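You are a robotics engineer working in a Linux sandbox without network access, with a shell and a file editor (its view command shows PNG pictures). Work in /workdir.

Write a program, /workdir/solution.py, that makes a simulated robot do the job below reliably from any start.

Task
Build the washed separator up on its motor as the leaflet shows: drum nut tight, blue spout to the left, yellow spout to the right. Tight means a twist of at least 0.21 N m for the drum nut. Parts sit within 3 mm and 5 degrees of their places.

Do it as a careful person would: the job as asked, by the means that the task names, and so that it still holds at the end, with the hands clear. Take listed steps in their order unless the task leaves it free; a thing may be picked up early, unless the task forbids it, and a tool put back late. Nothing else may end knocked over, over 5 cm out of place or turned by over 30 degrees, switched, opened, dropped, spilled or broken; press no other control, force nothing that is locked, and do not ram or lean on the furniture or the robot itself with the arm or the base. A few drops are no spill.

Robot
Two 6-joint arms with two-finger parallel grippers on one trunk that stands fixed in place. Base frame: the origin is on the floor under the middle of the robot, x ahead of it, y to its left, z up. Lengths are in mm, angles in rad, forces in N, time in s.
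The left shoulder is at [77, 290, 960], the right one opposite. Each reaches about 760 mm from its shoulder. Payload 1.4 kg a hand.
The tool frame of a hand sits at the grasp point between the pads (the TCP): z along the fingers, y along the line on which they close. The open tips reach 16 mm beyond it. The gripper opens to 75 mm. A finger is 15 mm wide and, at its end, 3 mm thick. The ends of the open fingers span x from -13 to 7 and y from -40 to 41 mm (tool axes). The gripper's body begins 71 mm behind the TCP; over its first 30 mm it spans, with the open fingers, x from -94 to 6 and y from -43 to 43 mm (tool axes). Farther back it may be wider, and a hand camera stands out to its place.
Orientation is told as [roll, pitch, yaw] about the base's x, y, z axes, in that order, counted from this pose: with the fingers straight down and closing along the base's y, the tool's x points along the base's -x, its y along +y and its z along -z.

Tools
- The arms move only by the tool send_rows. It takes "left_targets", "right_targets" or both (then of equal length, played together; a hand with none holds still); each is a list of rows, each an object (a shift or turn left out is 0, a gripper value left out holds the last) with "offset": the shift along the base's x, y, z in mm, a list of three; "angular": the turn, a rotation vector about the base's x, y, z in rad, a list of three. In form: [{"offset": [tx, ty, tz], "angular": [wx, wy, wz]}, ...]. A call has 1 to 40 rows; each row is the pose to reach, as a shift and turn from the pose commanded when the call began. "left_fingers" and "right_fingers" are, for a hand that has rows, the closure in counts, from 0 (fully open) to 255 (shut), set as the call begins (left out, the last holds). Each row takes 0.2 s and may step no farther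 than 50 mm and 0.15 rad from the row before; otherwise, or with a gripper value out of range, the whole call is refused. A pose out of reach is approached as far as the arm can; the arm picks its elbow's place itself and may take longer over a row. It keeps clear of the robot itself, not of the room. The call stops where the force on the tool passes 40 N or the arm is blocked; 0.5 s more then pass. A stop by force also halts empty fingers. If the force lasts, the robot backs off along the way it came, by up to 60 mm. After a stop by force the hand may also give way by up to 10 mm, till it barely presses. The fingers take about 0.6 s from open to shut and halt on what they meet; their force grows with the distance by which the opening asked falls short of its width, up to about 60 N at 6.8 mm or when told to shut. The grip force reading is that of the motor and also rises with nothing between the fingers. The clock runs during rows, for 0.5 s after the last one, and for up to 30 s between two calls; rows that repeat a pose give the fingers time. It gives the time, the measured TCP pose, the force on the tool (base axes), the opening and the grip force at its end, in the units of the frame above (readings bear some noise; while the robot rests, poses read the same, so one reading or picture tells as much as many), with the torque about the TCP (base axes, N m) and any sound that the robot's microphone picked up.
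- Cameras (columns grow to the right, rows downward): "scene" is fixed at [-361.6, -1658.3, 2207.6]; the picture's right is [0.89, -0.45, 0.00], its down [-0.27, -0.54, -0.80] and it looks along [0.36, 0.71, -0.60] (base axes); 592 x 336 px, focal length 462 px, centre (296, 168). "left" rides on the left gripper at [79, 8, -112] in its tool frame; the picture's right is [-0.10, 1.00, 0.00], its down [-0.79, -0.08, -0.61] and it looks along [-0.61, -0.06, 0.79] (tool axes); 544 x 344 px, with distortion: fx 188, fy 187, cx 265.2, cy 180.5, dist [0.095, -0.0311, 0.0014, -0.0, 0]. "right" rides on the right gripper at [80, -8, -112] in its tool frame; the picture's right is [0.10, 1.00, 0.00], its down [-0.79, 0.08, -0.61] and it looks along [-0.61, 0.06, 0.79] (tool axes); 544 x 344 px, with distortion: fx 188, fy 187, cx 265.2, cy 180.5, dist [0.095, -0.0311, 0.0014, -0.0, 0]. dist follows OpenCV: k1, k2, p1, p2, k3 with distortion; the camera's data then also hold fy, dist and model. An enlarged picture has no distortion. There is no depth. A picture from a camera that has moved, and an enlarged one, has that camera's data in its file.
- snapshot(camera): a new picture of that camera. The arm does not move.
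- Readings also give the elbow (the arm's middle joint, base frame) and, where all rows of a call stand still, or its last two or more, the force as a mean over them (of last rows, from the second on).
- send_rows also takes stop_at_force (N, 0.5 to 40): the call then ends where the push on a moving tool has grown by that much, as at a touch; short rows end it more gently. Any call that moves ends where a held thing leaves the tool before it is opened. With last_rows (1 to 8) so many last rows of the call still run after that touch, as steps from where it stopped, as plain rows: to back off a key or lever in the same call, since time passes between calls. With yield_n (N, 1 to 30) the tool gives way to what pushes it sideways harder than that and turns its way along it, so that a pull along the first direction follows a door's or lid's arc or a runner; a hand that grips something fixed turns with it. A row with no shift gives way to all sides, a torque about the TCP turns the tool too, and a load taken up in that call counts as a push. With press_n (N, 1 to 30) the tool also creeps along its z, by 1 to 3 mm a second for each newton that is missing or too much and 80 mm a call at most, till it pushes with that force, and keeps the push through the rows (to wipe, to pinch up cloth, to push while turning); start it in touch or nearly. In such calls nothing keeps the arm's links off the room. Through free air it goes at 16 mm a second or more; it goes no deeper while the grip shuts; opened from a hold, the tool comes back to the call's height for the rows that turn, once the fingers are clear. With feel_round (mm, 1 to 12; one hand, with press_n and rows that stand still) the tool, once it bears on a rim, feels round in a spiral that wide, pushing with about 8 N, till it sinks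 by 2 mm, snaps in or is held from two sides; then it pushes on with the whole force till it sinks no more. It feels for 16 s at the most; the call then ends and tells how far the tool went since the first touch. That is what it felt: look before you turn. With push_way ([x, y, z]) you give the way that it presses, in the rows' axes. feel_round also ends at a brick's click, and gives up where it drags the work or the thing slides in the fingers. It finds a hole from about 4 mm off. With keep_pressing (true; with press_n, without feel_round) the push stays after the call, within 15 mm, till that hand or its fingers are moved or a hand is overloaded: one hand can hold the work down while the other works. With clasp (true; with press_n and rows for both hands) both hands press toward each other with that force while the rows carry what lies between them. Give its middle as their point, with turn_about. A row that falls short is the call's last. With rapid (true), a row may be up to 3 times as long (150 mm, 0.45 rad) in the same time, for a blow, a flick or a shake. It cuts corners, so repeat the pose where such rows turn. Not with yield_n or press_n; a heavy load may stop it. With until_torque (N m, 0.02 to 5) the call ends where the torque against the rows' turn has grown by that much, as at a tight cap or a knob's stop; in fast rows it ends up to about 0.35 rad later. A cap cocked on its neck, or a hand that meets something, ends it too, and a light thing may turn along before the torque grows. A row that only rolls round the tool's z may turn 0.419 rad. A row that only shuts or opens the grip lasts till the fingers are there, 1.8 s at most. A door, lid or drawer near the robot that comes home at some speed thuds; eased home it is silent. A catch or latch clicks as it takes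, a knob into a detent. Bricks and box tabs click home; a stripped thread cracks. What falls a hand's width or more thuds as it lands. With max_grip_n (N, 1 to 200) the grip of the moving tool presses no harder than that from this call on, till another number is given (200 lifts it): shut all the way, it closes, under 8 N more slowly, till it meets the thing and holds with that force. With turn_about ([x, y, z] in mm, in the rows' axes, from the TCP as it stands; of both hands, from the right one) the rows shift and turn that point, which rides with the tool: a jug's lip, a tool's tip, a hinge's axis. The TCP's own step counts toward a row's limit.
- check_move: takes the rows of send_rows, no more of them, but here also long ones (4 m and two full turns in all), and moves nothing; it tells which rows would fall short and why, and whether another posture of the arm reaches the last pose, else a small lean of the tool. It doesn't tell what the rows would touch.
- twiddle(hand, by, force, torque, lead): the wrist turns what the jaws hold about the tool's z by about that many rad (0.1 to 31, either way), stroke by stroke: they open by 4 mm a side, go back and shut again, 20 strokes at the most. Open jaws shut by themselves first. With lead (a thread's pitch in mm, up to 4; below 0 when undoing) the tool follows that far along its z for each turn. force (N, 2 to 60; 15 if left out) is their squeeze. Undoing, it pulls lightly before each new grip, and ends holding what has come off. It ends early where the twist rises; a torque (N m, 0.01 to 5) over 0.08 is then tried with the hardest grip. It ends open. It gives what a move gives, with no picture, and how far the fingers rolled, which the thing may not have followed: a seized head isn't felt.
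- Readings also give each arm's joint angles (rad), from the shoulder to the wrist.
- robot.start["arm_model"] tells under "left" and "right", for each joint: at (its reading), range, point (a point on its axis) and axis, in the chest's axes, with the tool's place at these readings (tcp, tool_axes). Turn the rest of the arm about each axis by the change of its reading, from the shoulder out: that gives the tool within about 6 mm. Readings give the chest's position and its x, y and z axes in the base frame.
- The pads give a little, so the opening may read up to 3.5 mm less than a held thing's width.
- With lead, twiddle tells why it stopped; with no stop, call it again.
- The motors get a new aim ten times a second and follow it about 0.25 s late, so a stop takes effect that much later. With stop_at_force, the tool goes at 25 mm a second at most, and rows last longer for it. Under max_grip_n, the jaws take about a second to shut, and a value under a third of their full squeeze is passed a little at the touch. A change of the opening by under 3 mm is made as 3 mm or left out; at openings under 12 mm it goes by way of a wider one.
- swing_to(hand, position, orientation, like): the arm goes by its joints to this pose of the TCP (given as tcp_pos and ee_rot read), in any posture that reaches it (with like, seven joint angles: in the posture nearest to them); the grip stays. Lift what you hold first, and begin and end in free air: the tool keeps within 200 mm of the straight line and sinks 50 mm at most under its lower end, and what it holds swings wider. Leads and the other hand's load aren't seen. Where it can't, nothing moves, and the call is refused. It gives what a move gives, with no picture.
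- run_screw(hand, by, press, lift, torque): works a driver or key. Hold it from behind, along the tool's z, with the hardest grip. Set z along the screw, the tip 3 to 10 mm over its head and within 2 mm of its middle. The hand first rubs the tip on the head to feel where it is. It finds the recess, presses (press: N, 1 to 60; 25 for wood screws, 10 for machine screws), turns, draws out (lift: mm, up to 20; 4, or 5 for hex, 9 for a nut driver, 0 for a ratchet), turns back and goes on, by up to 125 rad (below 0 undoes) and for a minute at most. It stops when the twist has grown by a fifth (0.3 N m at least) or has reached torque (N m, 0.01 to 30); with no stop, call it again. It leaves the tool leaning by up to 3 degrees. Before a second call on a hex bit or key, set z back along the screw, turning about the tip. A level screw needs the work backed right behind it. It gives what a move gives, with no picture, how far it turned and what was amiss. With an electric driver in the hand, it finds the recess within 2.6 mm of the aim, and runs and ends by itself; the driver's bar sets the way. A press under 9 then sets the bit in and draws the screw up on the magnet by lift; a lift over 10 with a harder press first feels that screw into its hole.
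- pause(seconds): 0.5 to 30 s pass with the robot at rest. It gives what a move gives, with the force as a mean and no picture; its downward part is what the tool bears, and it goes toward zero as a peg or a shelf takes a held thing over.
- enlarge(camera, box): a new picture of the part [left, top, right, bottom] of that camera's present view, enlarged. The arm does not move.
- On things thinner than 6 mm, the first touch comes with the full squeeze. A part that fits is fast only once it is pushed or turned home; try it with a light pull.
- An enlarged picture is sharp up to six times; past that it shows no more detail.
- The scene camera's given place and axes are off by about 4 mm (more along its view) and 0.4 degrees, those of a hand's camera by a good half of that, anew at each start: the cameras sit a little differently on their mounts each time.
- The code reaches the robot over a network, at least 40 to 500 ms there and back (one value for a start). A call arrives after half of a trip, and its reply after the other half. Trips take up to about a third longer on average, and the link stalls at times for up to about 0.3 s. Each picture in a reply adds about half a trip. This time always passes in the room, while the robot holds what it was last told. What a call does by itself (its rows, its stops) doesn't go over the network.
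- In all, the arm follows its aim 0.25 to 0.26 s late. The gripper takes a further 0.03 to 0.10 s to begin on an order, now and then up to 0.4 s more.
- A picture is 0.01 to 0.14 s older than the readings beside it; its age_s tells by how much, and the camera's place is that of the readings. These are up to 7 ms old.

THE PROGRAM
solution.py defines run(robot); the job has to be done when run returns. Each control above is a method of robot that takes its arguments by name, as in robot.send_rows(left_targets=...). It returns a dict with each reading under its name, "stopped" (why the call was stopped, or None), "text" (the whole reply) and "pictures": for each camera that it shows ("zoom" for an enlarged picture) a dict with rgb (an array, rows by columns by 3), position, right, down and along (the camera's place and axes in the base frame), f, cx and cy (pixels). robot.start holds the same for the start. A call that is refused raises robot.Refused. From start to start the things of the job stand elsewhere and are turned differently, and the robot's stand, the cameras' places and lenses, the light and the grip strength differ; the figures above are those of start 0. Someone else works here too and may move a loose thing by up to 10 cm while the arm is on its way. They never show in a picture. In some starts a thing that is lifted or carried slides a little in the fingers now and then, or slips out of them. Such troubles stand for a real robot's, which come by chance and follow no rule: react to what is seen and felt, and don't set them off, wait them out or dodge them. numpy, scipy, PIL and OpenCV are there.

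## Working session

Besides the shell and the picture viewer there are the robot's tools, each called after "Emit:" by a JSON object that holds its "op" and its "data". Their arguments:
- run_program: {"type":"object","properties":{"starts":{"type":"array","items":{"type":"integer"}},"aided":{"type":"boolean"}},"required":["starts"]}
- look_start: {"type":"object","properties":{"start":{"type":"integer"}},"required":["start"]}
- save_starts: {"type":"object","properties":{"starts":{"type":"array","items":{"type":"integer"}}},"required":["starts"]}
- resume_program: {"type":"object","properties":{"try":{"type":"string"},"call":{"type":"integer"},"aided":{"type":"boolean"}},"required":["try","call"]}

Start 0 reads:
time: 0.0
left_tcp_pos: [305.5, 133.2, 992.4]
left_ee_rot: [-0.005, 0.003, 0.0]
left_contact_force: [0.0, 0.1, -0.8]
left_moment: [0.04, 0.0, -0.01]
left_opening: 74.9
left_gripper_force: 0.0
left_joint angles: [0.52, 0.237, 0.0, 1.51, 1.395, 1.564, 0.518]
left_elbow: [130.9, 259.1, 1216.8]
right_tcp_pos: [273.9, -445.2, 988.7]
right_ee_rot: [-0.014, -0.002, -0.002]
right_contact_force: [-0.4, -0.1, 0.2]
right_moment: [-0.03, 0.0, -0.01]
right_opening: 74.9
right_gripper_force: 0.0
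right_joint angles: [-0.506, 0.082, 0.0, 1.705, 1.346, 1.581, -0.504]
right_elbow: [96.0, -320.0, 1223.0]
chest position: [0.0, -0.0, 959.9]
chest axes: [[1.0, 0.0, 0.0], [0.0, 1.0, 0.0], [0.0, 0.0, 1.0]]
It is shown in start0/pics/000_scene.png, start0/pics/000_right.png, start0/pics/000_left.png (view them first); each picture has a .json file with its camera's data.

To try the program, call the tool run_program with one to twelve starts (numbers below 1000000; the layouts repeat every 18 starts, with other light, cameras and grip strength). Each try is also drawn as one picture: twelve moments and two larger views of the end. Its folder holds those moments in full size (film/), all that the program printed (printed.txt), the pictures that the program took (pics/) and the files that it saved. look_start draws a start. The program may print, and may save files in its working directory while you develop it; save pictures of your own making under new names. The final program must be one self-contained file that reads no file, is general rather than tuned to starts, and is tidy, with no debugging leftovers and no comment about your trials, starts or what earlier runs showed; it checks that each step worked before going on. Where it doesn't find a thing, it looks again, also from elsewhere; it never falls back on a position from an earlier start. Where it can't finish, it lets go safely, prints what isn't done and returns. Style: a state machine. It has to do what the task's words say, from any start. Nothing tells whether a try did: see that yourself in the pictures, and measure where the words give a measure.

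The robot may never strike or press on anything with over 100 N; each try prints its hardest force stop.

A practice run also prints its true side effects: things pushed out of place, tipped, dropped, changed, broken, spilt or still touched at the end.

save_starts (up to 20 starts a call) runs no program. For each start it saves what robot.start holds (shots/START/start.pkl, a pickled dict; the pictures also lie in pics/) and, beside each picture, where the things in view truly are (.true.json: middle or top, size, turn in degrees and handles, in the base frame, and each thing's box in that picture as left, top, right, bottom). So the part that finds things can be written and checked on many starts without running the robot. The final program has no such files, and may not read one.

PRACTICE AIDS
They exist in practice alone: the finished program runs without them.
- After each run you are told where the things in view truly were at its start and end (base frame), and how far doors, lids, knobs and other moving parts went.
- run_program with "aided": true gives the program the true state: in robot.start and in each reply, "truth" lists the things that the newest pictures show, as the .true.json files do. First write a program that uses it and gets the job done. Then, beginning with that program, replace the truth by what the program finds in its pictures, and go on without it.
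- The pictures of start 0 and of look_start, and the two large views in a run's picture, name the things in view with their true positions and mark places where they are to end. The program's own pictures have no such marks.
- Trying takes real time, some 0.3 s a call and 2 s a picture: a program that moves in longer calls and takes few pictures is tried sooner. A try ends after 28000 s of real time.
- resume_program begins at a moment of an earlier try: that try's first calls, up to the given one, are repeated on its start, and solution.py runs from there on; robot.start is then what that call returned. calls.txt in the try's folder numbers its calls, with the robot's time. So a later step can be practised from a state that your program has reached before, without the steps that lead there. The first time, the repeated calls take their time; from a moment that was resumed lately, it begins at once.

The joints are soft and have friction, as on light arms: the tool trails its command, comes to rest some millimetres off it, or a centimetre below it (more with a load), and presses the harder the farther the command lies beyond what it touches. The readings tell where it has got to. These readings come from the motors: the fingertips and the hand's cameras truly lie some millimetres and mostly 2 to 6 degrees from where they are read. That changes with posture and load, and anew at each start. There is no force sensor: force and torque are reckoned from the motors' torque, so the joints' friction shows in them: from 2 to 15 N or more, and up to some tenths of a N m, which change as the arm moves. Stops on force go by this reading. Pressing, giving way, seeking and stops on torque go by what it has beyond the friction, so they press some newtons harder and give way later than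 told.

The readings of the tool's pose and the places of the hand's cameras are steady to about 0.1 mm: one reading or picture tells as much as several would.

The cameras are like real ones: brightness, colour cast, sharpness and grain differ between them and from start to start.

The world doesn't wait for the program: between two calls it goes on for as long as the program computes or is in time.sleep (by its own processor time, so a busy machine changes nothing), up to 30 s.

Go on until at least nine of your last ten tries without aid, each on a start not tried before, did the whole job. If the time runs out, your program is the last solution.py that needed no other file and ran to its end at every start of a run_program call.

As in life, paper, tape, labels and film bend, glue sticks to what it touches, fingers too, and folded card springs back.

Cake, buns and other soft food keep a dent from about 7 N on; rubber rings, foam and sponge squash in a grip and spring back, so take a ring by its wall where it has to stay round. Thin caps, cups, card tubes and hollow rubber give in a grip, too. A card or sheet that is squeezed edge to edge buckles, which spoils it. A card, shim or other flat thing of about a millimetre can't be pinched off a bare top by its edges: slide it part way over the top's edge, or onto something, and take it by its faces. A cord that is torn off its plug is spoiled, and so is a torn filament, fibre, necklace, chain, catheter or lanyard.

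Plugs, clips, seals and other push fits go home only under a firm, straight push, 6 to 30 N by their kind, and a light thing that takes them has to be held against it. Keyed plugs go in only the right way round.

```bash
cd /workdir; ls -laR . | head -50; cat start0/pics/*.json; nproc; free -g; python3 -c "import cv2, scipy, numpy; print(cv2.__version__, scipy.__version__, numpy.__version__)"; pip list 2>/dev/null
```

```text
.:
total 16
drwxr-xr-x  4 agent agent 4096 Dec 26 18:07 .
drwxr-xr-x 22 root  root  4096 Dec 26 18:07 ..
drwxr-xr-x  2 agent agent 4096 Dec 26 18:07 pics
drwxr-xr-x  3 agent agent 4096 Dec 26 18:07 start0

./pics:
total 8
drwxr-xr-x 2 agent agent 4096 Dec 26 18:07 .
drwxr-xr-x 4 agent agent 4096 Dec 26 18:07 ..

./start0:
total 12
drwxr-xr-x 3 agent agent 4096 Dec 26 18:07 .
drwxr-xr-x 4 agent agent 4096 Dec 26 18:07 ..
drwxr-xr-x 2 agent agent 4096 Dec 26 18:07 pics

./start0/pics:
total 900
drwxr-xr-x 2 agent agent   4096 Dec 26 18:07 .
drwxr-xr-x 3 agent agent   4096 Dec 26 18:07 ..
-rw-r--r-- 1 agent agent    273 Jan  1  1970 000_left.json
-rw-r--r-- 1 agent agent 293657 Jan  1  1970 000_left.png
-rw-r--r-- 1 agent agent    273 Jan  1  1970 000_right.json
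-rw-r--r-- 1 agent agent 244586 Jan  1  1970 000_right.png
-rw-r--r-- 1 agent agent    199 Jan  1  1970 000_scene.json
-rw-r--r-- 1 agent agent 356454 Jan  1  1970 000_scene.png
{"position": [226.2, 141.6, 1104.0], "right": [0.0979, 0.9951, -0.0061], "down": [0.7893, -0.0739, 0.6095], "along": [0.6061, -0.0645, -0.7928], "f": 188.0, "cx": 265.2, "cy": 180.5, "fy": 187.0, "dist": [0.095, -0.0311, 0.0014, -0.0, 0], "model": "radial", "age_s": 0.026}{"position": [194.3, -451.9, 1101.6], "right": [-0.0957, 0.9953, -0.0147], "down": [0.7861, 0.0847, 0.6123], "along": [0.6106, 0.0471, -0.7906], "f": 188.0, "cx": 265.2, "cy": 180.5, "fy": 187.0, "dist": [0.095, -0.0311, 0.0014, -0.0, 0], "model": "radial", "age_s": 0.018}{"position": [-361.6, -1658.3, 2207.6], "right": [0.8923, -0.4514, 0.0], "down": [-0.2707, -0.5351, -0.8002], "along": [0.3612, 0.7141, -0.5997], "f": 461.6, "cx": 296.0, "cy": 168.0, "age_s": 0.046}2
               total        used        free      shared  buff/cache   available
Mem:               3           0           3           0           0           3
Swap:              0           0           0
4.12.0 1.16.1 2.3.5
```

View /workdir/start0/pics/000_scene.png

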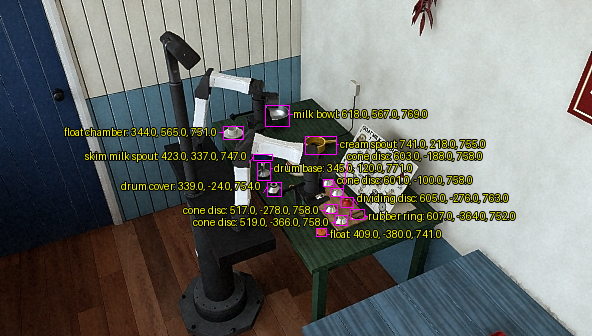

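View /workdir/start0/pics/000_right.png

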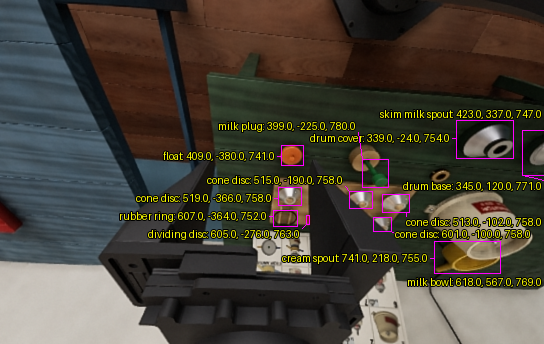

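View /workdir/start0/pics/000_left.png

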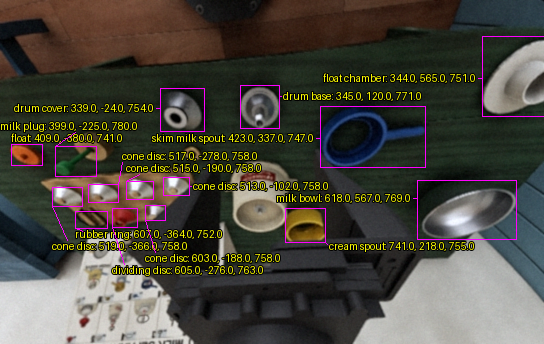

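Emit:
{"op": "save_starts", "data": {"starts": [0,1,2,3,4,5,6,7,8,9,10,11,12,13,14,15,16,17]}}

```text
shots/0: start.pkl, pics/000_scene.true.json, pics/000_right.true.json, pics/000_left.true.json
shots/1: start.pkl, pics/000_scene.true.json, pics/000_right.true.json, pics/000_left.true.json
shots/2: start.pkl, pics/000_scene.true.json, pics/000_right.true.json, pics/000_left.true.json
shots/3: start.pkl, pics/000_scene.true.json, pics/000_right.true.json, pics/000_left.true.json
shots/4: start.pkl, pics/000_scene.true.json, pics/000_right.true.json, pics/000_left.true.json
shots/5: start.pkl, pics/000_scene.true.json, pics/000_right.true.json, pics/000_left.true.json
shots/6: start.pkl, pics/000_scene.true.json, pics/000_right.true.json, pics/000_left.true.json
shots/7: start.pkl, pics/000_scene.true.json, pics/000_right.true.json, pics/000_left.true.json
shots/8: start.pkl, pics/000_scene.true.json, pics/000_right.true.json, pics/000_left.true.json
shots/9: start.pkl, pics/000_scene.true.json, pics/000_right.true.json, pics/000_left.true.json
shots/10: start.pkl, pics/000_scene.true.json, pics/000_right.true.json, pics/000_left.true.json
shots/11: start.pkl, pics/000_scene.true.json, pics/000_right.true.json, pics/000_left.true.json
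shots/12: start.pkl, pics/000_scene.true.json, pics/000_right.true.json, pics/000_left.true.json
shots/13: start.pkl, pics/000_scene.true.json, pics/000_right.true.json, pics/000_left.true.json
shots/14: start.pkl, pics/000_scene.true.json, pics/000_right.true.json, pics/000_left.true.json
shots/15: start.pkl, pics/000_scene.true.json, pics/000_right.true.json, pics/000_left.true.json
shots/16: start.pkl, pics/000_scene.true.json, pics/000_right.true.json, pics/000_left.true.json
shots/17: start.pkl, pics/000_scene.true.json, pics/000_right.true.json, pics/000_left.true.json
```

```bash
cd /workdir; ls shots/0/pics; cat shots/0/pics/000_left.true.json; echo; cat shots/0/pics/000_scene.true.json; echo; python3 -c "
import pickle
d=pickle.load(open('shots/0/start.pkl','rb'))
for k,v in d.items():
    if k!='pictures': print(k,':',v)
for k,v in d['pictures'].items():
    print(k,{a:(b if a!='rgb' else b.shape) for a,b in v.items()})
"
```

```text
000_left.json
000_left.png
000_left.true.json
000_right.json
000_right.png
000_right.true.json
000_scene.json
000_scene.png
000_scene.true.json
{"time_s": 0.0, "things": [{"name": "drum base", "centre": [345.0, 120.0, 771.0], "size": [70.0, 70.0, 83.0], "yaw": -114.0, "tilt": 0, "foot_top_z": [730.0, 813.0], "box": [240, 85, 279, 128]}, {"name": "rubber ring", "centre": [607.0, -364.0, 752.0], "size": [69.0, 69.0, 4.0], "yaw": -89.0, "tilt": 0, "foot_top_z": [750.0, 754.0], "box": [75, 211, 107, 228]}, {"name": "cone disc", "centre": [513.0, -102.0, 758.0], "size": [58.0, 58.0, 17.0], "yaw": -89.0, "tilt": 0, "foot_top_z": [750.0, 767.0], "box": [163, 177, 189, 195]}, {"name": "cone disc", "centre": [515.0, -190.0, 758.0], "size": [58.0, 58.0, 17.0], "yaw": -89.0, "tilt": 0, "foot_top_z": [750.0, 767.0], "box": [126, 181, 153, 199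]}, {"name": "cone disc", "centre": [517.0, -278.0, 758.0], "size": [58.0, 58.0, 17.0], "yaw": -89.0, "tilt": 0, "foot_top_z": [750.0, 767.0], "box": [88, 184, 118, 202]}, {"name": "cone disc", "centre": [519.0, -366.0, 758.0], "size": [58.0, 58.0, 17.0], "yaw": -89.0, "tilt": 0, "foot_top_z": [750.0, 767.0], "box": [52, 187, 82, 206]}, {"name": "cone disc", "centre": [601.0, -100.0, 758.0], "size": [58.0, 58.0, 17.0], "yaw": -89.0, "tilt": 0, "foot_top_z": [750.0, 767.0]}, {"name": "cone disc", "centre": [603.0, -188.0, 758.0], "size": [58.0, 58.0, 17.0], "yaw": -89.0, "tilt": 0, "foot_top_z": [750.0, 767.0], "box": [145, 205, 165, 220]}, {"name": "dividing disc", "centre": [605.0, -276.0, 763.0], "size": [58.0, 58.0, 27.0], "yaw": -89.0, "tilt": 0, "foot_top_z": [750.0, 777.0], "box": [112, 208, 137, 227]}, {"name": "drum cover", "centre": [339.0, -24.0, 754.0], "size": [69.0, 69.0, 48.0], "yaw": -107.0, "tilt": 0, "foot_top_z": [730.0, 778.0], "box": [160, 88, 204, 131]}, {"name": "skim milk spout", "centre": [423.0, 337.0, 747.0], "size": [194.0, 116.0, 34.0], "yaw": 89.0, "tilt": 0, "foot_top_z": [730.0, 764.0], "box": [320, 106, 425, 167]}, {"name": "cream spout", "centre": [741.0, 218.0, 755.0], "size": [195.0, 116.0, 50.0], "yaw": 1.0, "tilt": 0, "foot_top_z": [730.0, 780.0], "box": [285, 208, 325, 242]}, {"name": "float chamber", "centre": [344.0, 565.0, 751.0], "size": [116.0, 116.0, 43.0], "yaw": 143.0, "tilt": 0, "foot_top_z": [730.0, 773.0], "box": [482, 36, 567, 116]}, {"name": "float", "centre": [409.0, -380.0, 741.0], "size": [47.0, 47.0, 22.0], "yaw": 45.0, "tilt": 0, "foot_top_z": [730.0, 752.0], "box": [11, 144, 42, 165]}, {"name": "milk bowl", "centre": [618.0, 567.0, 769.0], "size": [166.0, 162.0, 78.0], "yaw": 147.0, "tilt": 0, "foot_top_z": [730.0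, 808.0], "box": [417, 180, 516, 239]}, {"name": "milk plug", "centre": [399.0, -225.0, 780.0], "size": [22.0, 22.0, 90.0], "yaw": -78.0, "tilt": 0, "foot_top_z": [735.0, 825.0], "box": [55, 146, 96, 176]}]}
{"time_s": 0.0, "things": [{"name": "drum base", "centre": [345.0, 120.0, 771.0], "size": [70.0, 70.0, 83.0], "yaw": -114.0, "tilt": 0, "foot_top_z": [730.0, 813.0], "box": [257, 162, 270, 180]}, {"name": "rubber ring", "centre": [607.0, -364.0, 752.0], "size": [69.0, 69.0, 4.0], "yaw": -89.0, "tilt": 0, "foot_top_z": [750.0, 754.0], "box": [350, 209, 364, 219]}, {"name": "cone disc", "centre": [513.0, -102.0, 758.0], "size": [58.0, 58.0, 17.0], "yaw": -89.0, "tilt": 0, "foot_top_z": [750.0, 767.0]}, {"name": "cone disc", "centre": [515.0, -190.0, 758.0], "size": [58.0, 58.0, 17.0], "yaw": -89.0, "tilt": 0, "foot_top_z": [750.0, 767.0]}, {"name": "cone disc", "centre": [517.0, -278.0, 758.0], "size": [58.0, 58.0, 17.0], "yaw": -89.0, "tilt": 0, "foot_top_z": [750.0, 767.0], "box": [325, 204, 337, 213]}, {"name": "cone disc", "centre": [519.0, -366.0, 758.0], "size": [58.0, 58.0, 17.0], "yaw": -89.0, "tilt": 0, "foot_top_z": [750.0, 767.0], "box": [335, 215, 347, 225]}, {"name": "cone disc", "centre": [601.0, -100.0, 758.0], "size": [58.0, 58.0, 17.0], "yaw": -89.0, "tilt": 0, "foot_top_z": [750.0, 767.0], "box": [323, 179, 333, 186]}, {"name": "cone disc", "centre": [603.0, -188.0, 758.0], "size": [58.0, 58.0, 17.0], "yaw": -89.0, "tilt": 0, "foot_top_z": [750.0, 767.0], "box": [331, 188, 343, 196]}, {"name": "dividing disc", "centre": [605.0, -276.0, 763.0], "size": [58.0, 58.0, 27.0], "yaw": -89.0, "tilt": 0, "foot_top_z": [750.0, 777.0], "box": [341, 197, 353, 207]}, {"name": "drum cover", "centre": [339.0, -24.0, 754.0], "size": [69.0, 69.0, 48.0], "yaw": -107.0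, "tilt": 0, "foot_top_z": [730.0, 778.0], "box": [267, 182, 281, 196]}, {"name": "skim milk spout", "centre": [423.0, 337.0, 747.0], "size": [194.0, 116.0, 34.0], "yaw": 89.0, "tilt": 0, "foot_top_z": [730.0, 764.0], "box": [253, 154, 272, 160]}, {"name": "cream spout", "centre": [741.0, 218.0, 755.0], "size": [195.0, 116.0, 50.0], "yaw": 1.0, "tilt": 0, "foot_top_z": [730.0, 780.0], "box": [305, 136, 336, 154]}, {"name": "float chamber", "centre": [344.0, 565.0, 751.0], "size": [116.0, 116.0, 43.0], "yaw": 143.0, "tilt": 0, "foot_top_z": [730.0, 773.0], "box": [223, 126, 243, 139]}, {"name": "float", "centre": [409.0, -380.0, 741.0], "size": [47.0, 47.0, 22.0], "yaw": 45.0, "tilt": 0, "foot_top_z": [730.0, 752.0], "box": [316, 228, 326, 236]}, {"name": "milk bowl", "centre": [618.0, 567.0, 769.0], "size": [166.0, 162.0, 78.0], "yaw": 147.0, "tilt": 0, "foot_top_z": [730.0, 808.0], "box": [265, 105, 289, 126]}, {"name": "milk plug", "centre": [399.0, -225.0, 780.0], "size": [22.0, 22.0, 90.0], "yaw": -78.0, "tilt": 0, "foot_top_z": [735.0, 825.0]}]}
stopped : None
text : time: 0.0
left_tcp_pos: [305.5, 133.2, 992.4]
left_ee_rot: [-0.005, 0.003, 0.0]
left_contact_force: [0.0, 0.1, -0.8]
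left_moment: [0.04, 0.0, -0.01]
left_opening: 74.9
left_gripper_force: 0.0
left_joint angles: [0.52, 0.237, 0.0, 1.51, 1.395, 1.564, 0.518]
left_elbow: [130.9, 259.1, 1216.8]
right_tcp_pos: [273.9, -445.2, 988.7]
right_ee_rot: [-0.014, -0.002, -0.002]
right_contact_force: [-0.4, -0.1, 0.2]
right_moment: [-0.03, 0.0, -0.01]
right_opening: 74.9
right_gripper_force: 0.0
right_joint angles: [-0.506, 0.082, 0.0, 1.705, 1.346, 1.581, -0.504]
right_elbow: [96.0, -320.0, 1223.0]
chest position: [0.0, -0.0, 959.9]
chest axes: [[1.0, 0.0, 0.0], [0.0, 1.0, 0.0], [0.0, 0.0, 1.0]]
time : 0.0
left_tcp_pos : [305.5, 133.2, 992.4]
left_ee_rot : [-0.005, 0.003, 0.0]
left_contact_force : [0.0, 0.1, -0.8]
left_moment : [0.04, 0.0, -0.01]
left_opening : 74.9
left_gripper_force : 0.0
left_joint angles : [0.52, 0.237, 0.0, 1.51, 1.395, 1.564, 0.518]
left_elbow : [130.9, 259.1, 1216.8]
right_tcp_pos : [273.9, -445.2, 988.7]
right_ee_rot : [-0.014, -0.002, -0.002]
right_contact_force : [-0.4, -0.1, 0.2]
right_moment : [-0.03, 0.0, -0.01]
right_opening : 74.9
right_gripper_force : 0.0
right_joint angles : [-0.506, 0.082, 0.0, 1.705, 1.346, 1.581, -0.504]
right_elbow : [96.0, -320.0, 1223.0]
chest position : [0.0, -0.0, 959.9]
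chest axes : [[1.0, 0.0, 0.0], [0.0, 1.0, 0.0], [0.0, 0.0, 1.0]]
arm_model : {'left': {'at': [0.51941, 0.23754, 0.0, 1.50988, 1.39399, 1.56451, 0.51854], 'range': [[-2.58309, 3.01942], [-1.53589, 2.05949], [0.0, 0.0], [0.03491, 3.05433], [-1.53589, 1.53589], [0.03491, 3.10669], [-2.05949, 2.05949]], 'point': [[60.0, 300.0, -40.9], [77.4, 290.1, 0.0], [77.4, 290.1, 0.0], [131.3, 259.2, 256.6], [349.8, 134.3, 272.6], [384.1, 114.7, 198.6], [349.7, 134.1, 163.3]], 'axis': [[0.0, 0.0, -1.0], [0.4963, 0.8681, 0.0], [0.0, 0.0, 0.0], [0.4963, 0.8681, 0.0], [0.4963, 0.8681, 0.0], [0.8681, -0.4963, 0.0002], [0.0029, 0.0055, 1.0]], 'slides': [False, False, False, False, False, False, False], 'tcp': [305.3, 133.4, 32.4], 'tool_axes': [[-1.0, 0.0009, 0.0029], [0.0008, 1.0, -0.0055], [-0.0029, -0.0055, -1.0]]}, 'right': {'at': [-0.50684, 0.08238, 0.0, 1.70484, 1.3453, 1.58197, -0.50475], 'range': [[-2.58309, 3.01942], [-1.53589, 2.05949], [0.0, 0.0], [0.03491, 3.05433], [-1.53589, 1.53589], [0.03491, 3.10669], [-2.05949, 2.05949]], 'point': [[60.0, -300.0, -40.9], [77.5, -309.7, 0.0], [77.5, -309.7, 0.0], [96.5, -320.2, 263.1], [317.0, -442.6, 269.1], [352.1, -462.2, 195.4], [317.6, -443.5, 159.8]], 'axis': [[0.0, 0.0, 1.0], [0.4854, 0.8743, 0.0], [0.0, 0.0, 0.0], [0.4854, 0.8743, 0.0], [0.4854, 0.8743, 0.0], [-0.8742, 0.4854, -0.009], [0.0024, -0.0142, -0.9999]], 'slides': [False, False, False, False, False, False, False], 'tcp': [273.9, -445.2, 28.7], 'tool_axes': [[-1.0, 0.0022, -0.0024], [0.0022, 0.9999, -0.0142], [0.0024, -0.0142, -0.9999]]}}
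scene {'position': array([ -361.6, -1658.3,  2207.6]), 'right': array([ 0.8923, -0.4514,  0.    ]), 'down': array([-0.2707, -0.5351, -0.8002]), 'along': array([ 0.3612,  0.7141, -0.5997]), 'f': 461.6, 'cx': 296.0, 'cy': 168.0, 'age_s': 0.046, 'rgb': (336, 592, 3)}
right {'position': array([ 194.3, -451.9, 1101.6]), 'right': array([-0.0957,  0.9953, -0.0147]), 'down': array([0.7861, 0.0847, 0.6123]), 'along': array([ 0.6106,  0.0471, -0.7906]), 'f': 188.0, 'cx': 265.2, 'cy': 180.5, 'fy': 187.0, 'dist': array([ 0.095 , -0.0311,  0.0014, -0.    ,  0.    ]), 'model': 'radial', 'age_s': 0.018, 'rgb': (344, 544, 3)}
left {'position': array([ 226.2,  141.6, 1104. ]), 'right': array([ 0.0979,  0.9951, -0.0061]), 'down': array([ 0.7893, -0.0739,  0.6095]), 'along': array([ 0.6061, -0.0645, -0.7928]), 'f': 188.0, 'cx': 265.2, 'cy': 180.5, 'fy': 187.0, 'dist': array([ 0.095 , -0.0311,  0.0014, -0.    ,  0.    ]), 'model': 'radial', 'age_s': 0.026, 'rgb': (344, 544, 3)}
```

```bash
cd /workdir; mkdir -p v; python3 -c "
import pickle, numpy as np, cv2, json
ims=[]
for s in range(18):
    d=pickle.load(open(f'shots/{s}/start.pkl','rb'))
    ims.append(d['pictures'])
for cam in ['scene','left','right']:
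  for h in range(2):
    rows=[np.hstack([ims[h*9+r*3+c][cam]['rgb'] for c in range(3)]) for r in range(3)]
    cv2.imwrite(f'v/all_{cam}{h}.png',np.vstack(rows)[:,:,::-1])
for s in range(18):
    T={}
    for cam in ['scene','left','right']:
        for t in json.load(open(f'shots/{s}/pics/000_{cam}.true.json'))['things']:
            T[(t['name'],tuple(t['centre']))]=t
    d=pickle.load(open(f'shots/{s}/start.pkl','rb'))
    print(s, d['left_tcp_pos'], d['right_tcp_pos'], d['chest position'], d['pictures']['scene']['position'])
    print('   ', '; '.join(f\"{k[0]} {[int(x) for x in k[1]]} {int(t['yaw'])}\" for k,t in sorted(T.items())))
"
```

```text
0 [305.5, 133.2, 992.4] [273.9, -445.2, 988.7] [0.0, -0.0, 959.9] [ -361.6 -1658.3  2207.6]
    cone disc [513, -102, 758] -89; cone disc [515, -190, 758] -89; cone disc [517, -278, 758] -89; cone disc [519, -366, 758] -89; cone disc [601, -100, 758] -89; cone disc [603, -188, 758] -89; cream spout [741, 218, 755] 1; dividing disc [605, -276, 763] -89; drum base [345, 120, 771] -114; drum cover [339, -24, 754] -107; float [409, -380, 741] 45; float chamber [344, 565, 751] 143; milk bowl [618, 567, 769] 147; milk plug [399, -225, 780] -78; rubber ring [607, -364, 752] -89; skim milk spout [423, 337, 747] 89
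1 [298.4, 148.6, 992.1] [314.5, -112.8, 992.2] [0.1, 0.0, 960.1] [ 109.1  828.3 1552.8]
    cone disc [467, -298, 758] -97; cone disc [478, -211, 758] -97; cone disc [489, -123, 758] -97; cone disc [500, -36, 758] -97; cone disc [576, -134, 758] -97; cone disc [587, -47, 758] -97; cream spout [713, 226, 755] 20; dividing disc [565, -222, 763] -97; drum base [398, 138, 771] 57; drum cover [358, 9, 754] -84; float [306, -112, 741] -142; float chamber [413, 589, 751] -86; milk bowl [609, 441, 769] 14; milk plug [355, -266, 780] -112; rubber ring [555, -309, 752] -97; skim milk spout [348, 346, 747] 90
2 [287.5, 171.8, 992.2] [251.3, -106.5, 1020.5] [0.1, -0.0, 960.0] [  25.1 -171.8 2208.8]
    cone disc [482, -324, 758] -95; cone disc [491, -237, 758] -95; cone disc [499, -149, 758] -95; cone disc [507, -62, 758] -95; cone disc [587, -158, 758] -95; cone disc [595, -70, 758] -95; cream spout [687, 234, 755] -10; dividing disc [578, -245, 763] -95; drum base [380, 136, 771] 129; drum cover [348, -143, 754] -6; float [395, -411, 741] 101; float chamber [477, 550, 751] 146; milk bowl [662, 429, 769] 3; milk plug [326, -285, 780] -66; rubber ring [570, -333, 752] -95; skim milk spout [408, 331, 747] 98
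3 [246.7, 480.9, 1017.6] [275.5, -442.0, 989.3] [-0.1, 0.0, 959.9] [ 139.   -64.8 1942.7]
    cone disc [463, -101, 758] -81; cone disc [477, -188, 758] -81; cone disc [490, -275, 758] -81; cone disc [503, -362, 758] -81; cone disc [550, -88, 758] -81; cone disc [564, -175, 758] -81; cream spout [690, 302, 755] 4; dividing disc [577, -262, 763] -81; drum base [431, 150, 771] 164; drum cover [380, 34, 754] -64; float [332, -364, 741] 146; float chamber [371, 526, 751] -49; milk bowl [688, 488, 769] 105; milk plug [347, -245, 780] -94; rubber ring [590, -349, 752] -81; skim milk spout [462, 285, 747] -2
4 [305.2, 301.2, 990.8] [171.9, -534.3, 991.4] [-0.0, -0.1, 959.9] [ 251.8  -91.6 1957.2]
    cone disc [504, -597, 758] -95; cone disc [511, -510, 758] -95; cone disc [519, -422, 758] -95; cone disc [527, -335, 758] -95; cone disc [607, -430, 758] -95; cone disc [615, -342, 758] -95; cream spout [587, -5, 755] 13; dividing disc [599, -518, 763] -95; drum base [396, -190, 771] -134; drum cover [360, -301, 754] 171; float [340, -683, 741] 143; float chamber [454, 316, 751] -12; milk bowl [644, 191, 769] -81; milk plug [404, -429, 780] -122; rubber ring [591, -606, 752] -95; skim milk spout [376, 63, 747] 106
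5 [326.6, 277.2, 1027.1] [305.1, -389.2, 989.1] [0.1, -0.0, 959.9] [  78.9  251.7 2022.6]
    cone disc [433, -211, 758] -92; cone disc [437, -123, 758] -92; cone disc [441, -35, 758] -92; cone disc [444, 53, 758] -92; cone disc [528, -38, 758] -92; cone disc [532, 49, 758] -92; cream spout [504, 386, 755] -179; dividing disc [525, -126, 763] -92; drum base [331, 241, 771] -1; drum cover [208, 65, 754] -139; float [326, 25, 741] 101; float chamber [317, 591, 751] 105; milk bowl [565, 612, 769] -164; milk plug [339, -207, 780] -70; rubber ring [521, -214, 752] -92; skim milk spout [313, 405, 747] 91
6 [290.2, 164.2, 1025.2] [279.7, -432.2, 988.2] [-0.0, -0.0, 959.9] [ -17.2 -175.5 2274.1]
    cone disc [508, -325, 758] -91; cone disc [510, -237, 758] -91; cone disc [512, -149, 758] -91; cone disc [514, -61, 758] -91; cone disc [600, -151, 758] -91; cone disc [602, -63, 758] -91; cream spout [579, 257, 755] -21; dividing disc [598, -239, 763] -91; drum base [374, 155, 771] 177; drum cover [344, 43, 754] -93; float [387, -146, 741] 109; float chamber [353, 554, 751] 122; milk bowl [673, 525, 769] 53; milk plug [369, -228, 780] -91; rubber ring [596, -327, 752] -91; skim milk spout [352, 314, 747] 88
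7 [321.1, 232.7, 1030.1] [283.4, -432.2, 989.1] [-0.0, -0.1, 959.9] [  98.3  138.6 2310.1]
    cone disc [462, -50, 758] -87; cone disc [467, -138, 758] -87; cone disc [472, -225, 758] -87; cone disc [477, -313, 758] -87; cone disc [550, -45, 758] -87; cone disc [555, -133, 758] -87; cream spout [638, 253, 755] -21; dividing disc [560, -220, 763] -87; drum base [412, 113, 771] 144; drum cover [347, 2, 754] -69; float [338, -312, 741] 31; float chamber [364, 619, 751] 125; milk bowl [562, 488, 769] -76; milk plug [347, -216, 780] -83; rubber ring [565, -308, 752] -87; skim milk spout [377, 312, 747] 82
8 [288.5, 163.7, 991.6] [290.3, -421.5, 989.5] [-0.2, 0.0, 960.0] [   9.5 -125.3 2252.4]
    cone disc [469, -291, 758] -92; cone disc [472, -203, 758] -92; cone disc [475, -115, 758] -92; cone disc [477, -27, 758] -92; cone disc [563, -118, 758] -92; cone disc [565, -30, 758] -92; cream spout [582, 280, 755] 178; dividing disc [560, -206, 763] -92; drum base [366, 181, 771] 87; drum cover [362, 68, 754] -97; float [318, -317, 741] -157; float chamber [427, 547, 751] -104; milk bowl [645, 484, 769] 55; milk plug [354, -191, 780] -85; rubber ring [557, -294, 752] -92; skim milk spout [384, 355, 747] 99
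9 [270.5, 19.8, 992.1] [194.5, -523.9, 991.7] [-0.1, -0.1, 959.9] [ 105.8    3.8 1944.7]
    cone disc [501, -255, 758] -84; cone disc [511, -342, 758] -84; cone disc [521, -430, 758] -84; cone disc [530, -517, 758] -84; cone disc [589, -245, 758] -84; cone disc [598, -332, 758] -84; cream spout [666, 48, 755] -37; dividing disc [608, -420, 763] -84; drum base [378, -219, 771] 149; drum cover [350, -87, 754] -15; float [372, -617, 741] -68; float chamber [348, 310, 751] -38; milk bowl [640, 293, 769] 115; milk plug [346, -446, 780] -125; rubber ring [618, -507, 752] -84; skim milk spout [428, 80, 747] 97
10 [280.9, 180.6, 1032.0] [294.2, -407.6, 990.1] [-0.1, -0.0, 959.9] [ 159.4  -58.9 1969.4]
    cone disc [439, -250, 758] -98; cone disc [451, -162, 758] -98; cone disc [463, -75, 758] -98; cone disc [475, 12, 758] -98; cone disc [550, -87, 758] -98; cone disc [562, 0, 758] -98; cream spout [632, 284, 755] -92; dividing disc [538, -174, 763] -98; drum base [464, 329, 771] -149; drum cover [318, 36, 754] -109; float [285, -65, 741] -120; float chamber [352, 551, 751] 62; milk bowl [605, 532, 769] -155; milk plug [326, -238, 780] -120; rubber ring [526, -261, 752] -98; skim milk spout [338, 343, 747] 89
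11 [331.1, 214.8, 992.1] [307.4, -130.8, 992.2] [-0.1, 0.1, 960.1] [  89.9 -182.3 2252.7]
    cone disc [515, -66, 758] -87; cone disc [521, -154, 758] -87; cone disc [526, -242, 758] -87; cone disc [531, -329, 758] -87; cone disc [603, -61, 758] -87; cone disc [608, -149, 758] -87; cream spout [626, 272, 755] -27; dividing disc [614, -236, 763] -87; drum base [405, 140, 771] -128; drum cover [400, 9, 754] 108; float [397, -353, 741] 179; float chamber [470, 528, 751] -83; milk bowl [664, 538, 769] -13; milk plug [317, -282, 780] -94; rubber ring [619, -324, 752] -87; skim milk spout [412, 325, 747] 72
12 [282.9, 178.6, 991.9] [277.8, -436.5, 987.7] [0.1, 0.1, 960.0] [  36.   -62.2 2295.1]
    cone disc [496, -50, 758] -84; cone disc [506, -137, 758] -84; cone disc [515, -225, 758] -84; cone disc [524, -312, 758] -84; cone disc [584, -40, 758] -84; cone disc [593, -128, 758] -84; cream spout [715, 260, 755] 171; dividing disc [602, -215, 763] -84; drum base [441, 148, 771] -25; drum cover [332, 97, 754] 95; float [448, -425, 741] 160; float chamber [365, 477, 751] 95; milk bowl [661, 508, 769] -113; milk plug [340, -275, 780] -94; rubber ring [612, -303, 752] -84; skim milk spout [375, 304, 747] 90
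13 [285.9, 174.1, 1017.0] [277.9, -439.9, 989.8] [0.2, 0.1, 959.8] [  93.7 -112.8 1944.3]
    cone disc [490, -306, 758] -91; cone disc [492, -218, 758] -91; cone disc [494, -130, 758] -91; cone disc [495, -42, 758] -91; cone disc [582, -132, 758] -91; cone disc [583, -44, 758] -91; cream spout [616, 296, 755] 18; dividing disc [580, -220, 763] -91; drum base [352, 136, 771] 115; drum cover [348, 31, 754] -106; float [378, -212, 741] 42; float chamber [428, 540, 751] -48; milk bowl [692, 527, 769] -82; milk plug [354, -302, 780] -119; rubber ring [578, -308, 752] -91; skim milk spout [382, 308, 747] 93
14 [292.0, 162.3, 993.0] [283.1, -434.4, 1017.1] [0.2, -0.1, 960.0] [   4.2   11.5 1948. ]
    cone disc [475, -283, 758] -93; cone disc [480, -195, 758] -93; cone disc [485, -108, 758] -93; cone disc [490, -20, 758] -93; cone disc [573, -113, 758] -93; cone disc [578, -25, 758] -93; cream spout [644, 367, 755] -13; dividing disc [568, -200, 763] -93; drum base [359, 130, 771] 118; drum cover [324, -25, 754] -161; float [354, -146, 741] -154; float chamber [394, 532, 751] -176; milk bowl [590, 592, 769] -144; milk plug [376, -235, 780] -95; rubber ring [562, -288, 752] -93; skim milk spout [375, 354, 747] 90
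15 [285.2, 175.7, 1021.6] [273.8, -447.3, 1029.6] [-0.1, -0.0, 960.2] [ 229.5 -562.  1781.8]
    cone disc [504, -80, 758] -83; cone disc [516, -167, 758] -83; cone disc [527, -254, 758] -83; cone disc [538, -342, 758] -83; cone disc [592, -69, 758] -83; cone disc [603, -156, 758] -83; cream spout [577, 257, 755] -3; dividing disc [614, -243, 763] -83; drum base [433, 118, 771] -29; drum cover [390, 12, 754] 1; float [339, -77, 741] 78; float chamber [464, 510, 751] -154; milk bowl [687, 562, 769] 104; milk plug [399, -255, 780] -73; rubber ring [625, -330, 752] -83; skim milk spout [393, 304, 747] 88
16 [289.9, 268.4, 992.0] [293.5, -407.8, 987.4] [0.2, 0.1, 960.0] [-456.6 -960.2 2089.3]
    cone disc [482, -271, 758] -92; cone disc [485, -183, 758] -92; cone disc [487, -95, 758] -92; cone disc [490, -7, 758] -92; cone disc [575, -98, 758] -92; cone disc [578, -10, 758] -92; cream spout [597, 291, 755] 161; dividing disc [572, -186, 763] -92; drum base [369, 185, 771] -94; drum cover [377, 92, 754] -9; float [357, -97, 741] -123; float chamber [415, 653, 751] -105; milk bowl [685, 589, 769] 59; milk plug [362, -188, 780] -64; rubber ring [570, -274, 752] -92; skim milk spout [394, 351, 747] 81
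17 [286.4, 172.6, 991.8] [291.3, -413.4, 989.3] [0.1, 0.1, 959.9] [ -464.4 -1542.2  2338.7]
    cone disc [468, 13, 758] -87; cone disc [472, -75, 758] -87; cone disc [476, -163, 758] -87; cone disc [480, -251, 758] -87; cone disc [556, 17, 758] -87; cone disc [560, -71, 758] -87; cream spout [622, 326, 755] -169; dividing disc [564, -159, 763] -87; drum base [314, 184, 771] 14; drum cover [348, 14, 754] 19; float [380, -351, 741] -155; float chamber [327, 564, 751] 51; milk bowl [643, 564, 769] 16; milk plug [352, -202, 780] -89; rubber ring [568, -247, 752] -87; skim milk spout [367, 357, 747] 74
```

View /workdir/v/all_left0.png

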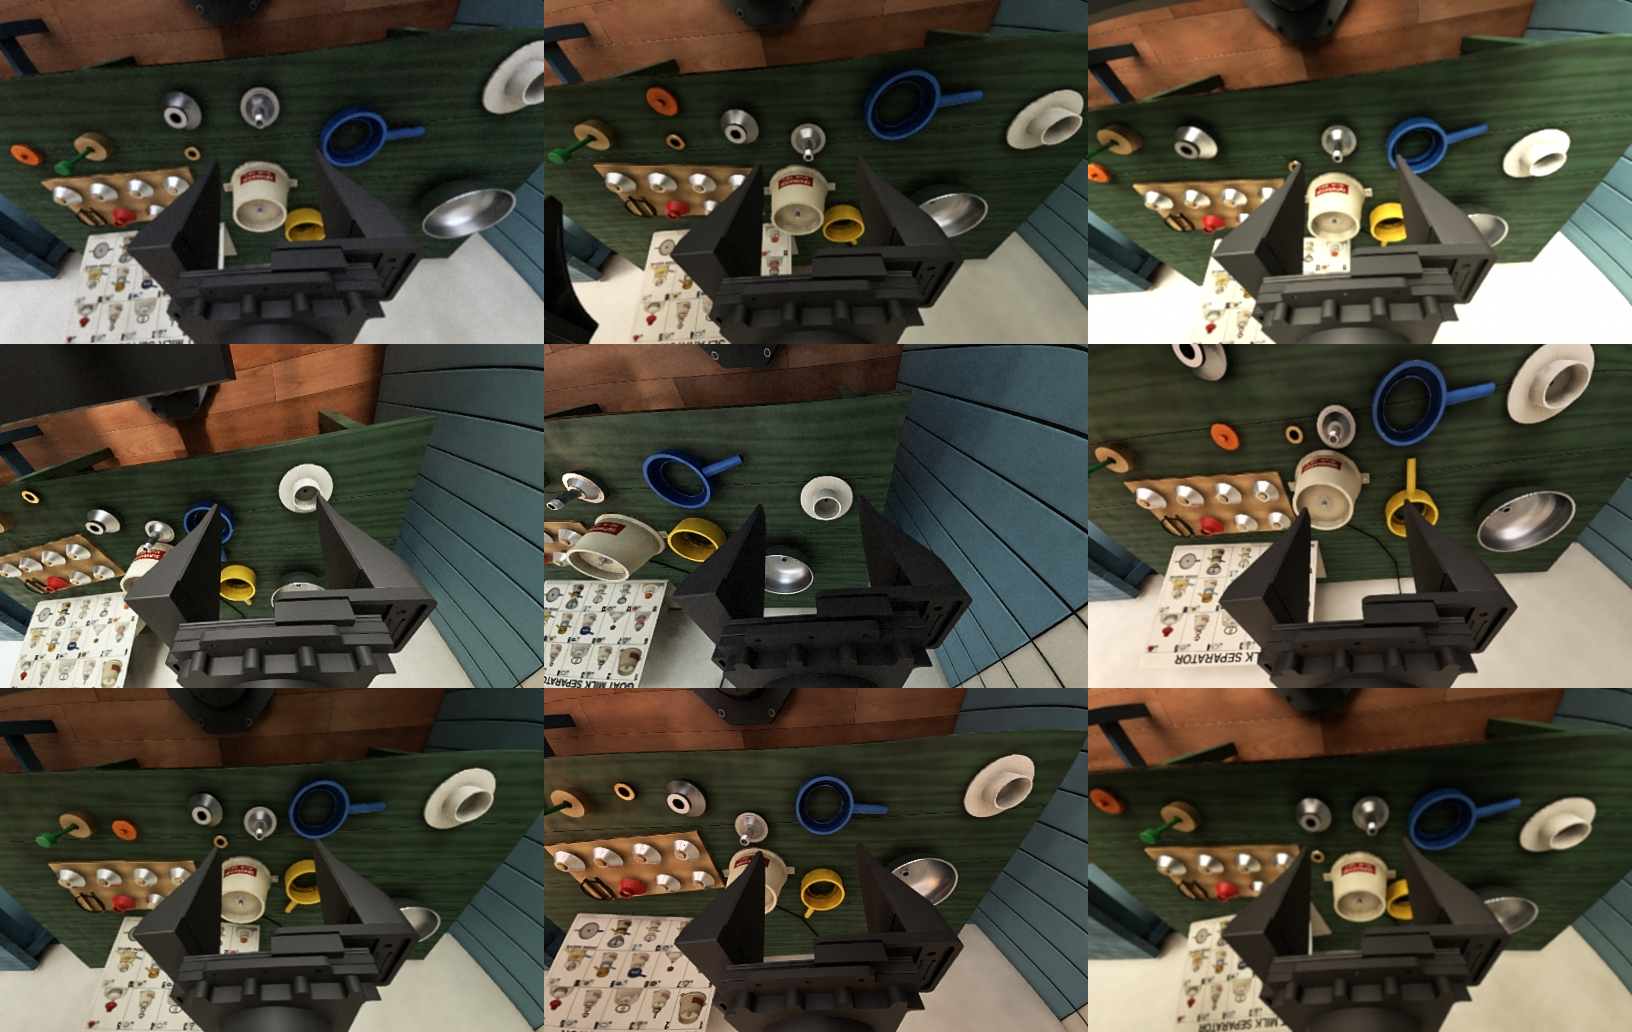

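View /workdir/v/all_scene0.png

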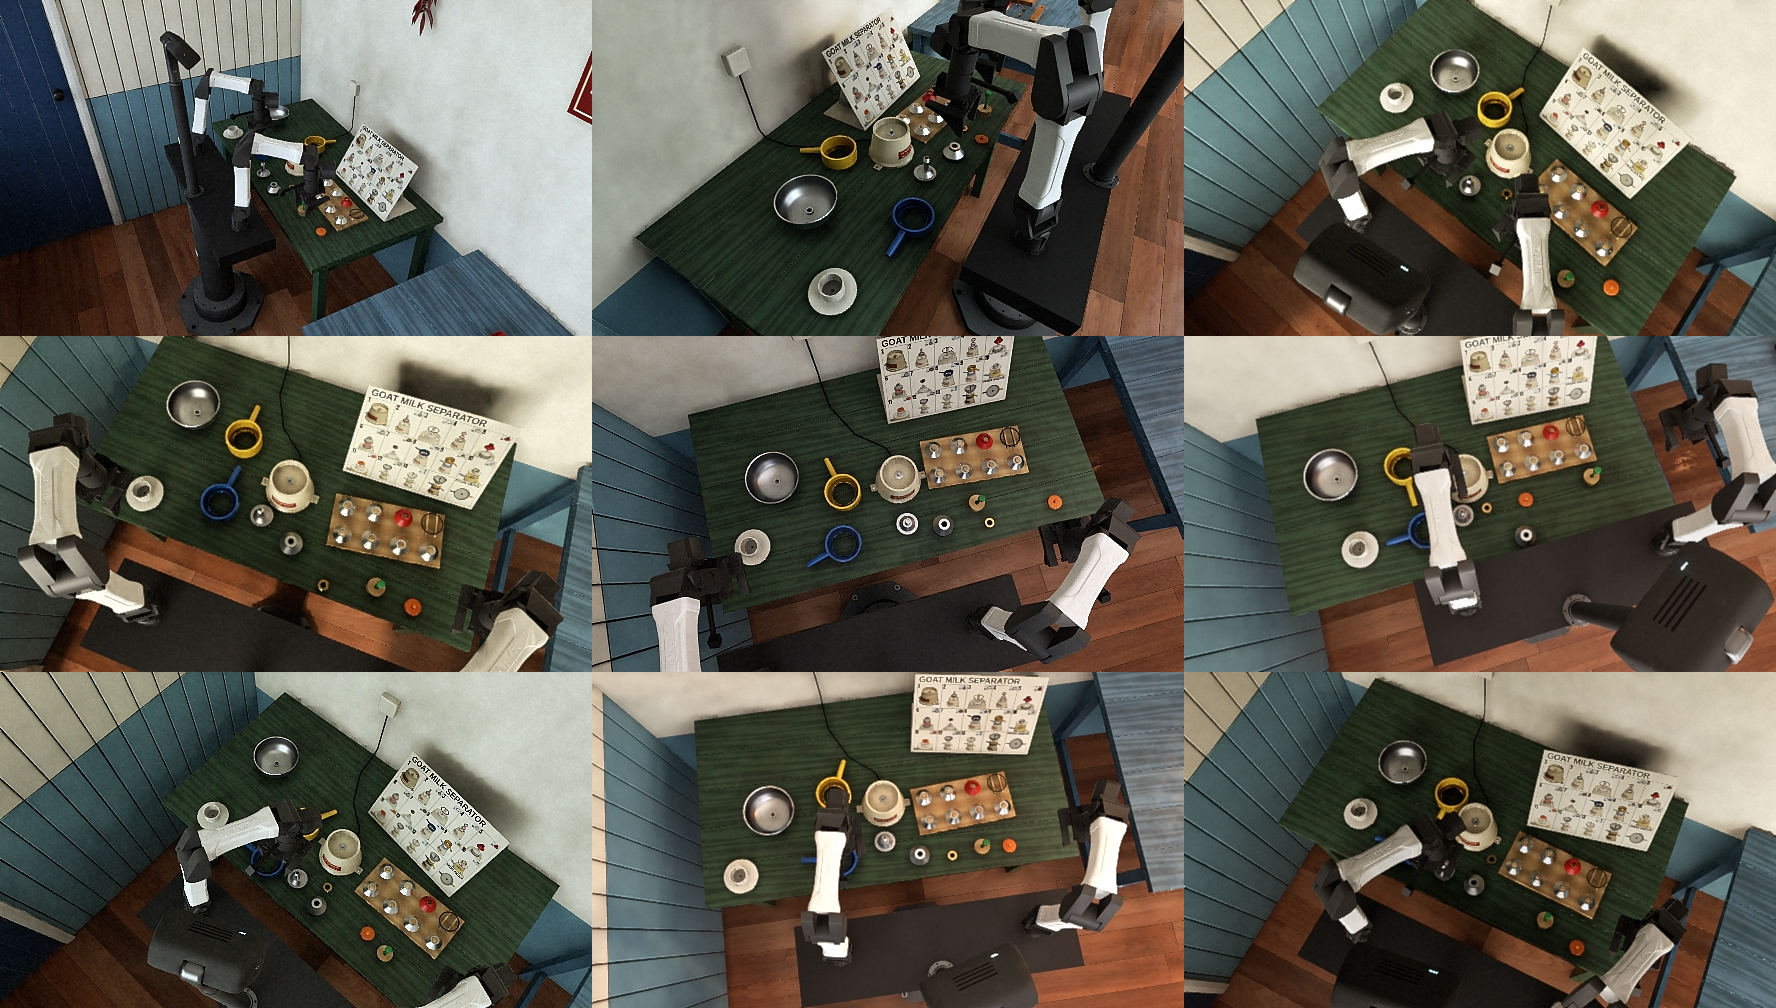

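```bash
cd /workdir; cat > solution.py <<'E'
import numpy as np, cv2, pickle
def run(robot):
    print(robot.start['truth'])
    print([m for m in dir(robot) if not m.startswith('_')])
    def z(cam,box,name):
        r=robot.enlarge(camera=cam,box=box)
        p=r['pictures']['zoom']
        print(name,{k:(v if k!='rgb' else v.shape) for k,v in p.items()})
        cv2.imwrite(name+'.png',p['rgb'][:,:,::-1])
        return r
    r=z('scene',[312,0,462,90],'leaf')
    print(r['text'])
    z('scene',[318,8,393,52],'leaf_a')
    z('scene',[385,8,460,52],'leaf_b')
    z('scene',[315,40,390,85],'leaf_c')
    z('scene',[380,40,455,85],'leaf_d')
    z('scene',[315,95,430,170],'rack')
    z('scene',[255,100,355,200],'motor')
    z('scene',[345,150,445,200],'small')
E
```

```text
(no output)
```

Emit:
{"op": "run_program", "data": {"starts": [7], "aided": true}}

```text
start 7: the program ran to its end; ended at 2 s after 8 calls; force stops 0; side effects: none; picture: runs/002_start7/film.png
truly, at the start (base frame, mm): drum base middle [412.0, 113.0, 771.0], turned 144.0 degrees; rubber ring middle [565.0, -308.0, 752.0], turned -87.0 degrees; cone disc middle [462.0, -50.0, 758.0], turned -87.0 degrees; cone disc middle [467.0, -138.0, 758.0], turned -87.0 degrees; cone disc middle [472.0, -225.0, 758.0], turned -87.0 degrees; cone disc middle [477.0, -313.0, 758.0], turned -87.0 degrees; cone disc middle [550.0, -45.0, 758.0], turned -87.0 degrees; cone disc middle [555.0, -133.0, 758.0], turned -87.0 degrees; dividing disc middle [560.0, -220.0, 763.0], turned -87.0 degrees; drum cover middle [347.0, 2.0, 754.0], turned -69.0 degrees; skim milk spout middle [377.0, 312.0, 747.0], turned 82.0 degrees; cream spout middle [638.0, 253.0, 755.0], turned -21.0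 degrees; float chamber middle [364.0, 619.0, 751.0], turned 125.0 degrees; float middle [338.0, -312.0, 741.0], turned 31.0 degrees; milk bowl middle [562.0, 488.0, 769.0], turned -76.0 degrees; milk plug middle [347.0, -216.0, 780.0], turned -83.0 degrees
truly, at the end (base frame, mm): drum base middle [412.0, 113.0, 771.0], turned 144.0 degrees; rubber ring middle [565.0, -308.0, 752.0], turned -87.0 degrees; cone disc middle [462.0, -50.0, 758.0], turned -87.0 degrees; cone disc middle [467.0, -138.0, 758.0], turned -87.0 degrees; cone disc middle [472.0, -225.0, 758.0], turned -87.0 degrees; cone disc middle [477.0, -313.0, 758.0], turned -87.0 degrees; cone disc middle [550.0, -45.0, 758.0], turned -87.0 degrees; cone disc middle [555.0, -133.0, 758.0], turned -87.0 degrees; dividing disc middle [560.0, -220.0, 763.0], turned -87.0 degrees; drum cover middle [347.0, 2.0, 754.0], turned -69.0 degrees; skim milk spout middle [377.0, 312.0, 747.0], turned 82.0 degrees; cream spout middle [638.0, 253.0, 755.0], turned -21.0 degrees; float chamber middle [364.0, 619.0, 751.0], turned 125.0 degrees; float middle [338.0, -312.0, 741.0], turned 31.0 degrees; milk bowl middle [562.0, 488.0, 769.0], turned -76.0 degrees; milk plug middle [347.0, -216.0, 780.0], turned -83.0 degrees
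lt': 0, 'foot_top_z': [730.0, 752.0]}, {'name': 'milk bowl', 'centre': [562.0, 488.0, 769.0], 'size': [166.0, 162.0, 78.0], 'yaw': -76.0, 'tilt': 0, 'foot_top_z': [730.0, 808.0]}, {'name': 'milk plug', 'centre': [347.0, -216.0, 780.0], 'size': [22.0, 22.0, 90.0], 'yaw': -83.0, 'tilt': 0, 'foot_top_z': [735.0, 825.0]}]
['Refused', 'start']
leaf {'position': array([  98.3,  138.6, 2310.1]), 'right': array([-0.1465, -0.9892,  0.    ]), 'down': array([-0.9688,  0.1435, -0.2019]), 'along': array([ 0.1997, -0.0296, -0.9794]), 'f': 1723.2, 'cx': -43.7, 'cy': 627.2, 'age_s': 0.104, 'rgb': (336, 592, 3)}
3.73 times; it has an f, cx and cy of its own
leaf_a {'position': array([  98.3,  138.6, 2310.1]), 'right': array([-0.1465, -0.9892,  0.    ]), 'down': array([-0.9688,  0.1435, -0.2019]), 'along': array([ 0.1997, -0.0296, -0.9794]), 'f': 3524.8, 'cx': -158.4, 'cy': 1221.8, 'age_s': 0.098, 'rgb': (336, 592, 3)}
leaf_b {'position': array([  98.3,  138.6, 2310.1]), 'right': array([-0.1465, -0.9892,  0.    ]), 'down': array([-0.9688,  0.1435, -0.2019]), 'along': array([ 0.1997, -0.0296, -0.9794]), 'f': 3524.8, 'cx': -670.0, 'cy': 1221.8, 'age_s': 0.108, 'rgb': (336, 592, 3)}
leaf_c {'position': array([  98.3,  138.6, 2310.1]), 'right': array([-0.1465, -0.9892,  0.    ]), 'down': array([-0.9688,  0.1435, -0.2019]), 'along': array([ 0.1997, -0.0296, -0.9794]), 'f': 3446.4, 'cx': -125.9, 'cy': 955.7, 'age_s': 0.092, 'rgb': (336, 592, 3)}
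leaf_d {'position': array([  98.3,  138.6, 2310.1]), 'right': array([-0.1465, -0.9892,  0.    ]), 'down': array([-0.9688,  0.1435, -0.2019]), 'along': array([ 0.1997, -0.0296, -0.9794]), 'f': 3446.4, 'cx': -611.2, 'cy': 955.7, 'age_s': 0.089, 'rgb': (336, 592, 3)}
rack {'position': array([  98.3,  138.6, 2310.1]), 'right': array([-0.1465, -0.9892,  0.    ]), 'down': array([-0.9688,  0.1435, -0.2019]), 'along': array([ 0.1997, -0.0296, -0.9794]), 'f': 2067.9, 'cx': -46.7, 'cy': 327.0, 'age_s': 0.107, 'rgb': (336, 592, 3)}
motor {'position': array([  98.3,  138.6, 2310.1]), 'right': array([-0.1465, -0.9892,  0.    ]), 'down': array([-0.9688,  0.1435, -0.2019]), 'along': array([ 0.1997, -0.0296, -0.9794]), 'f': 1550.9, 'cx': 265.8, 'cy': 228.5, 'age_s': 0.101, 'rgb': (336, 592, 3)}
small {'position': array([  98.3,  138.6, 2310.1]), 'right': array([-0.1465, -0.9892,  0.    ]), 'down': array([-0.9688,  0.1435, -0.2019]), 'along': array([ 0.1997, -0.0296, -0.9794]), 'f': 2732.5, 'cx': -290.1, 'cy': 126.6, 'age_s': 0.088, 'rgb': (336, 592, 3)}
```

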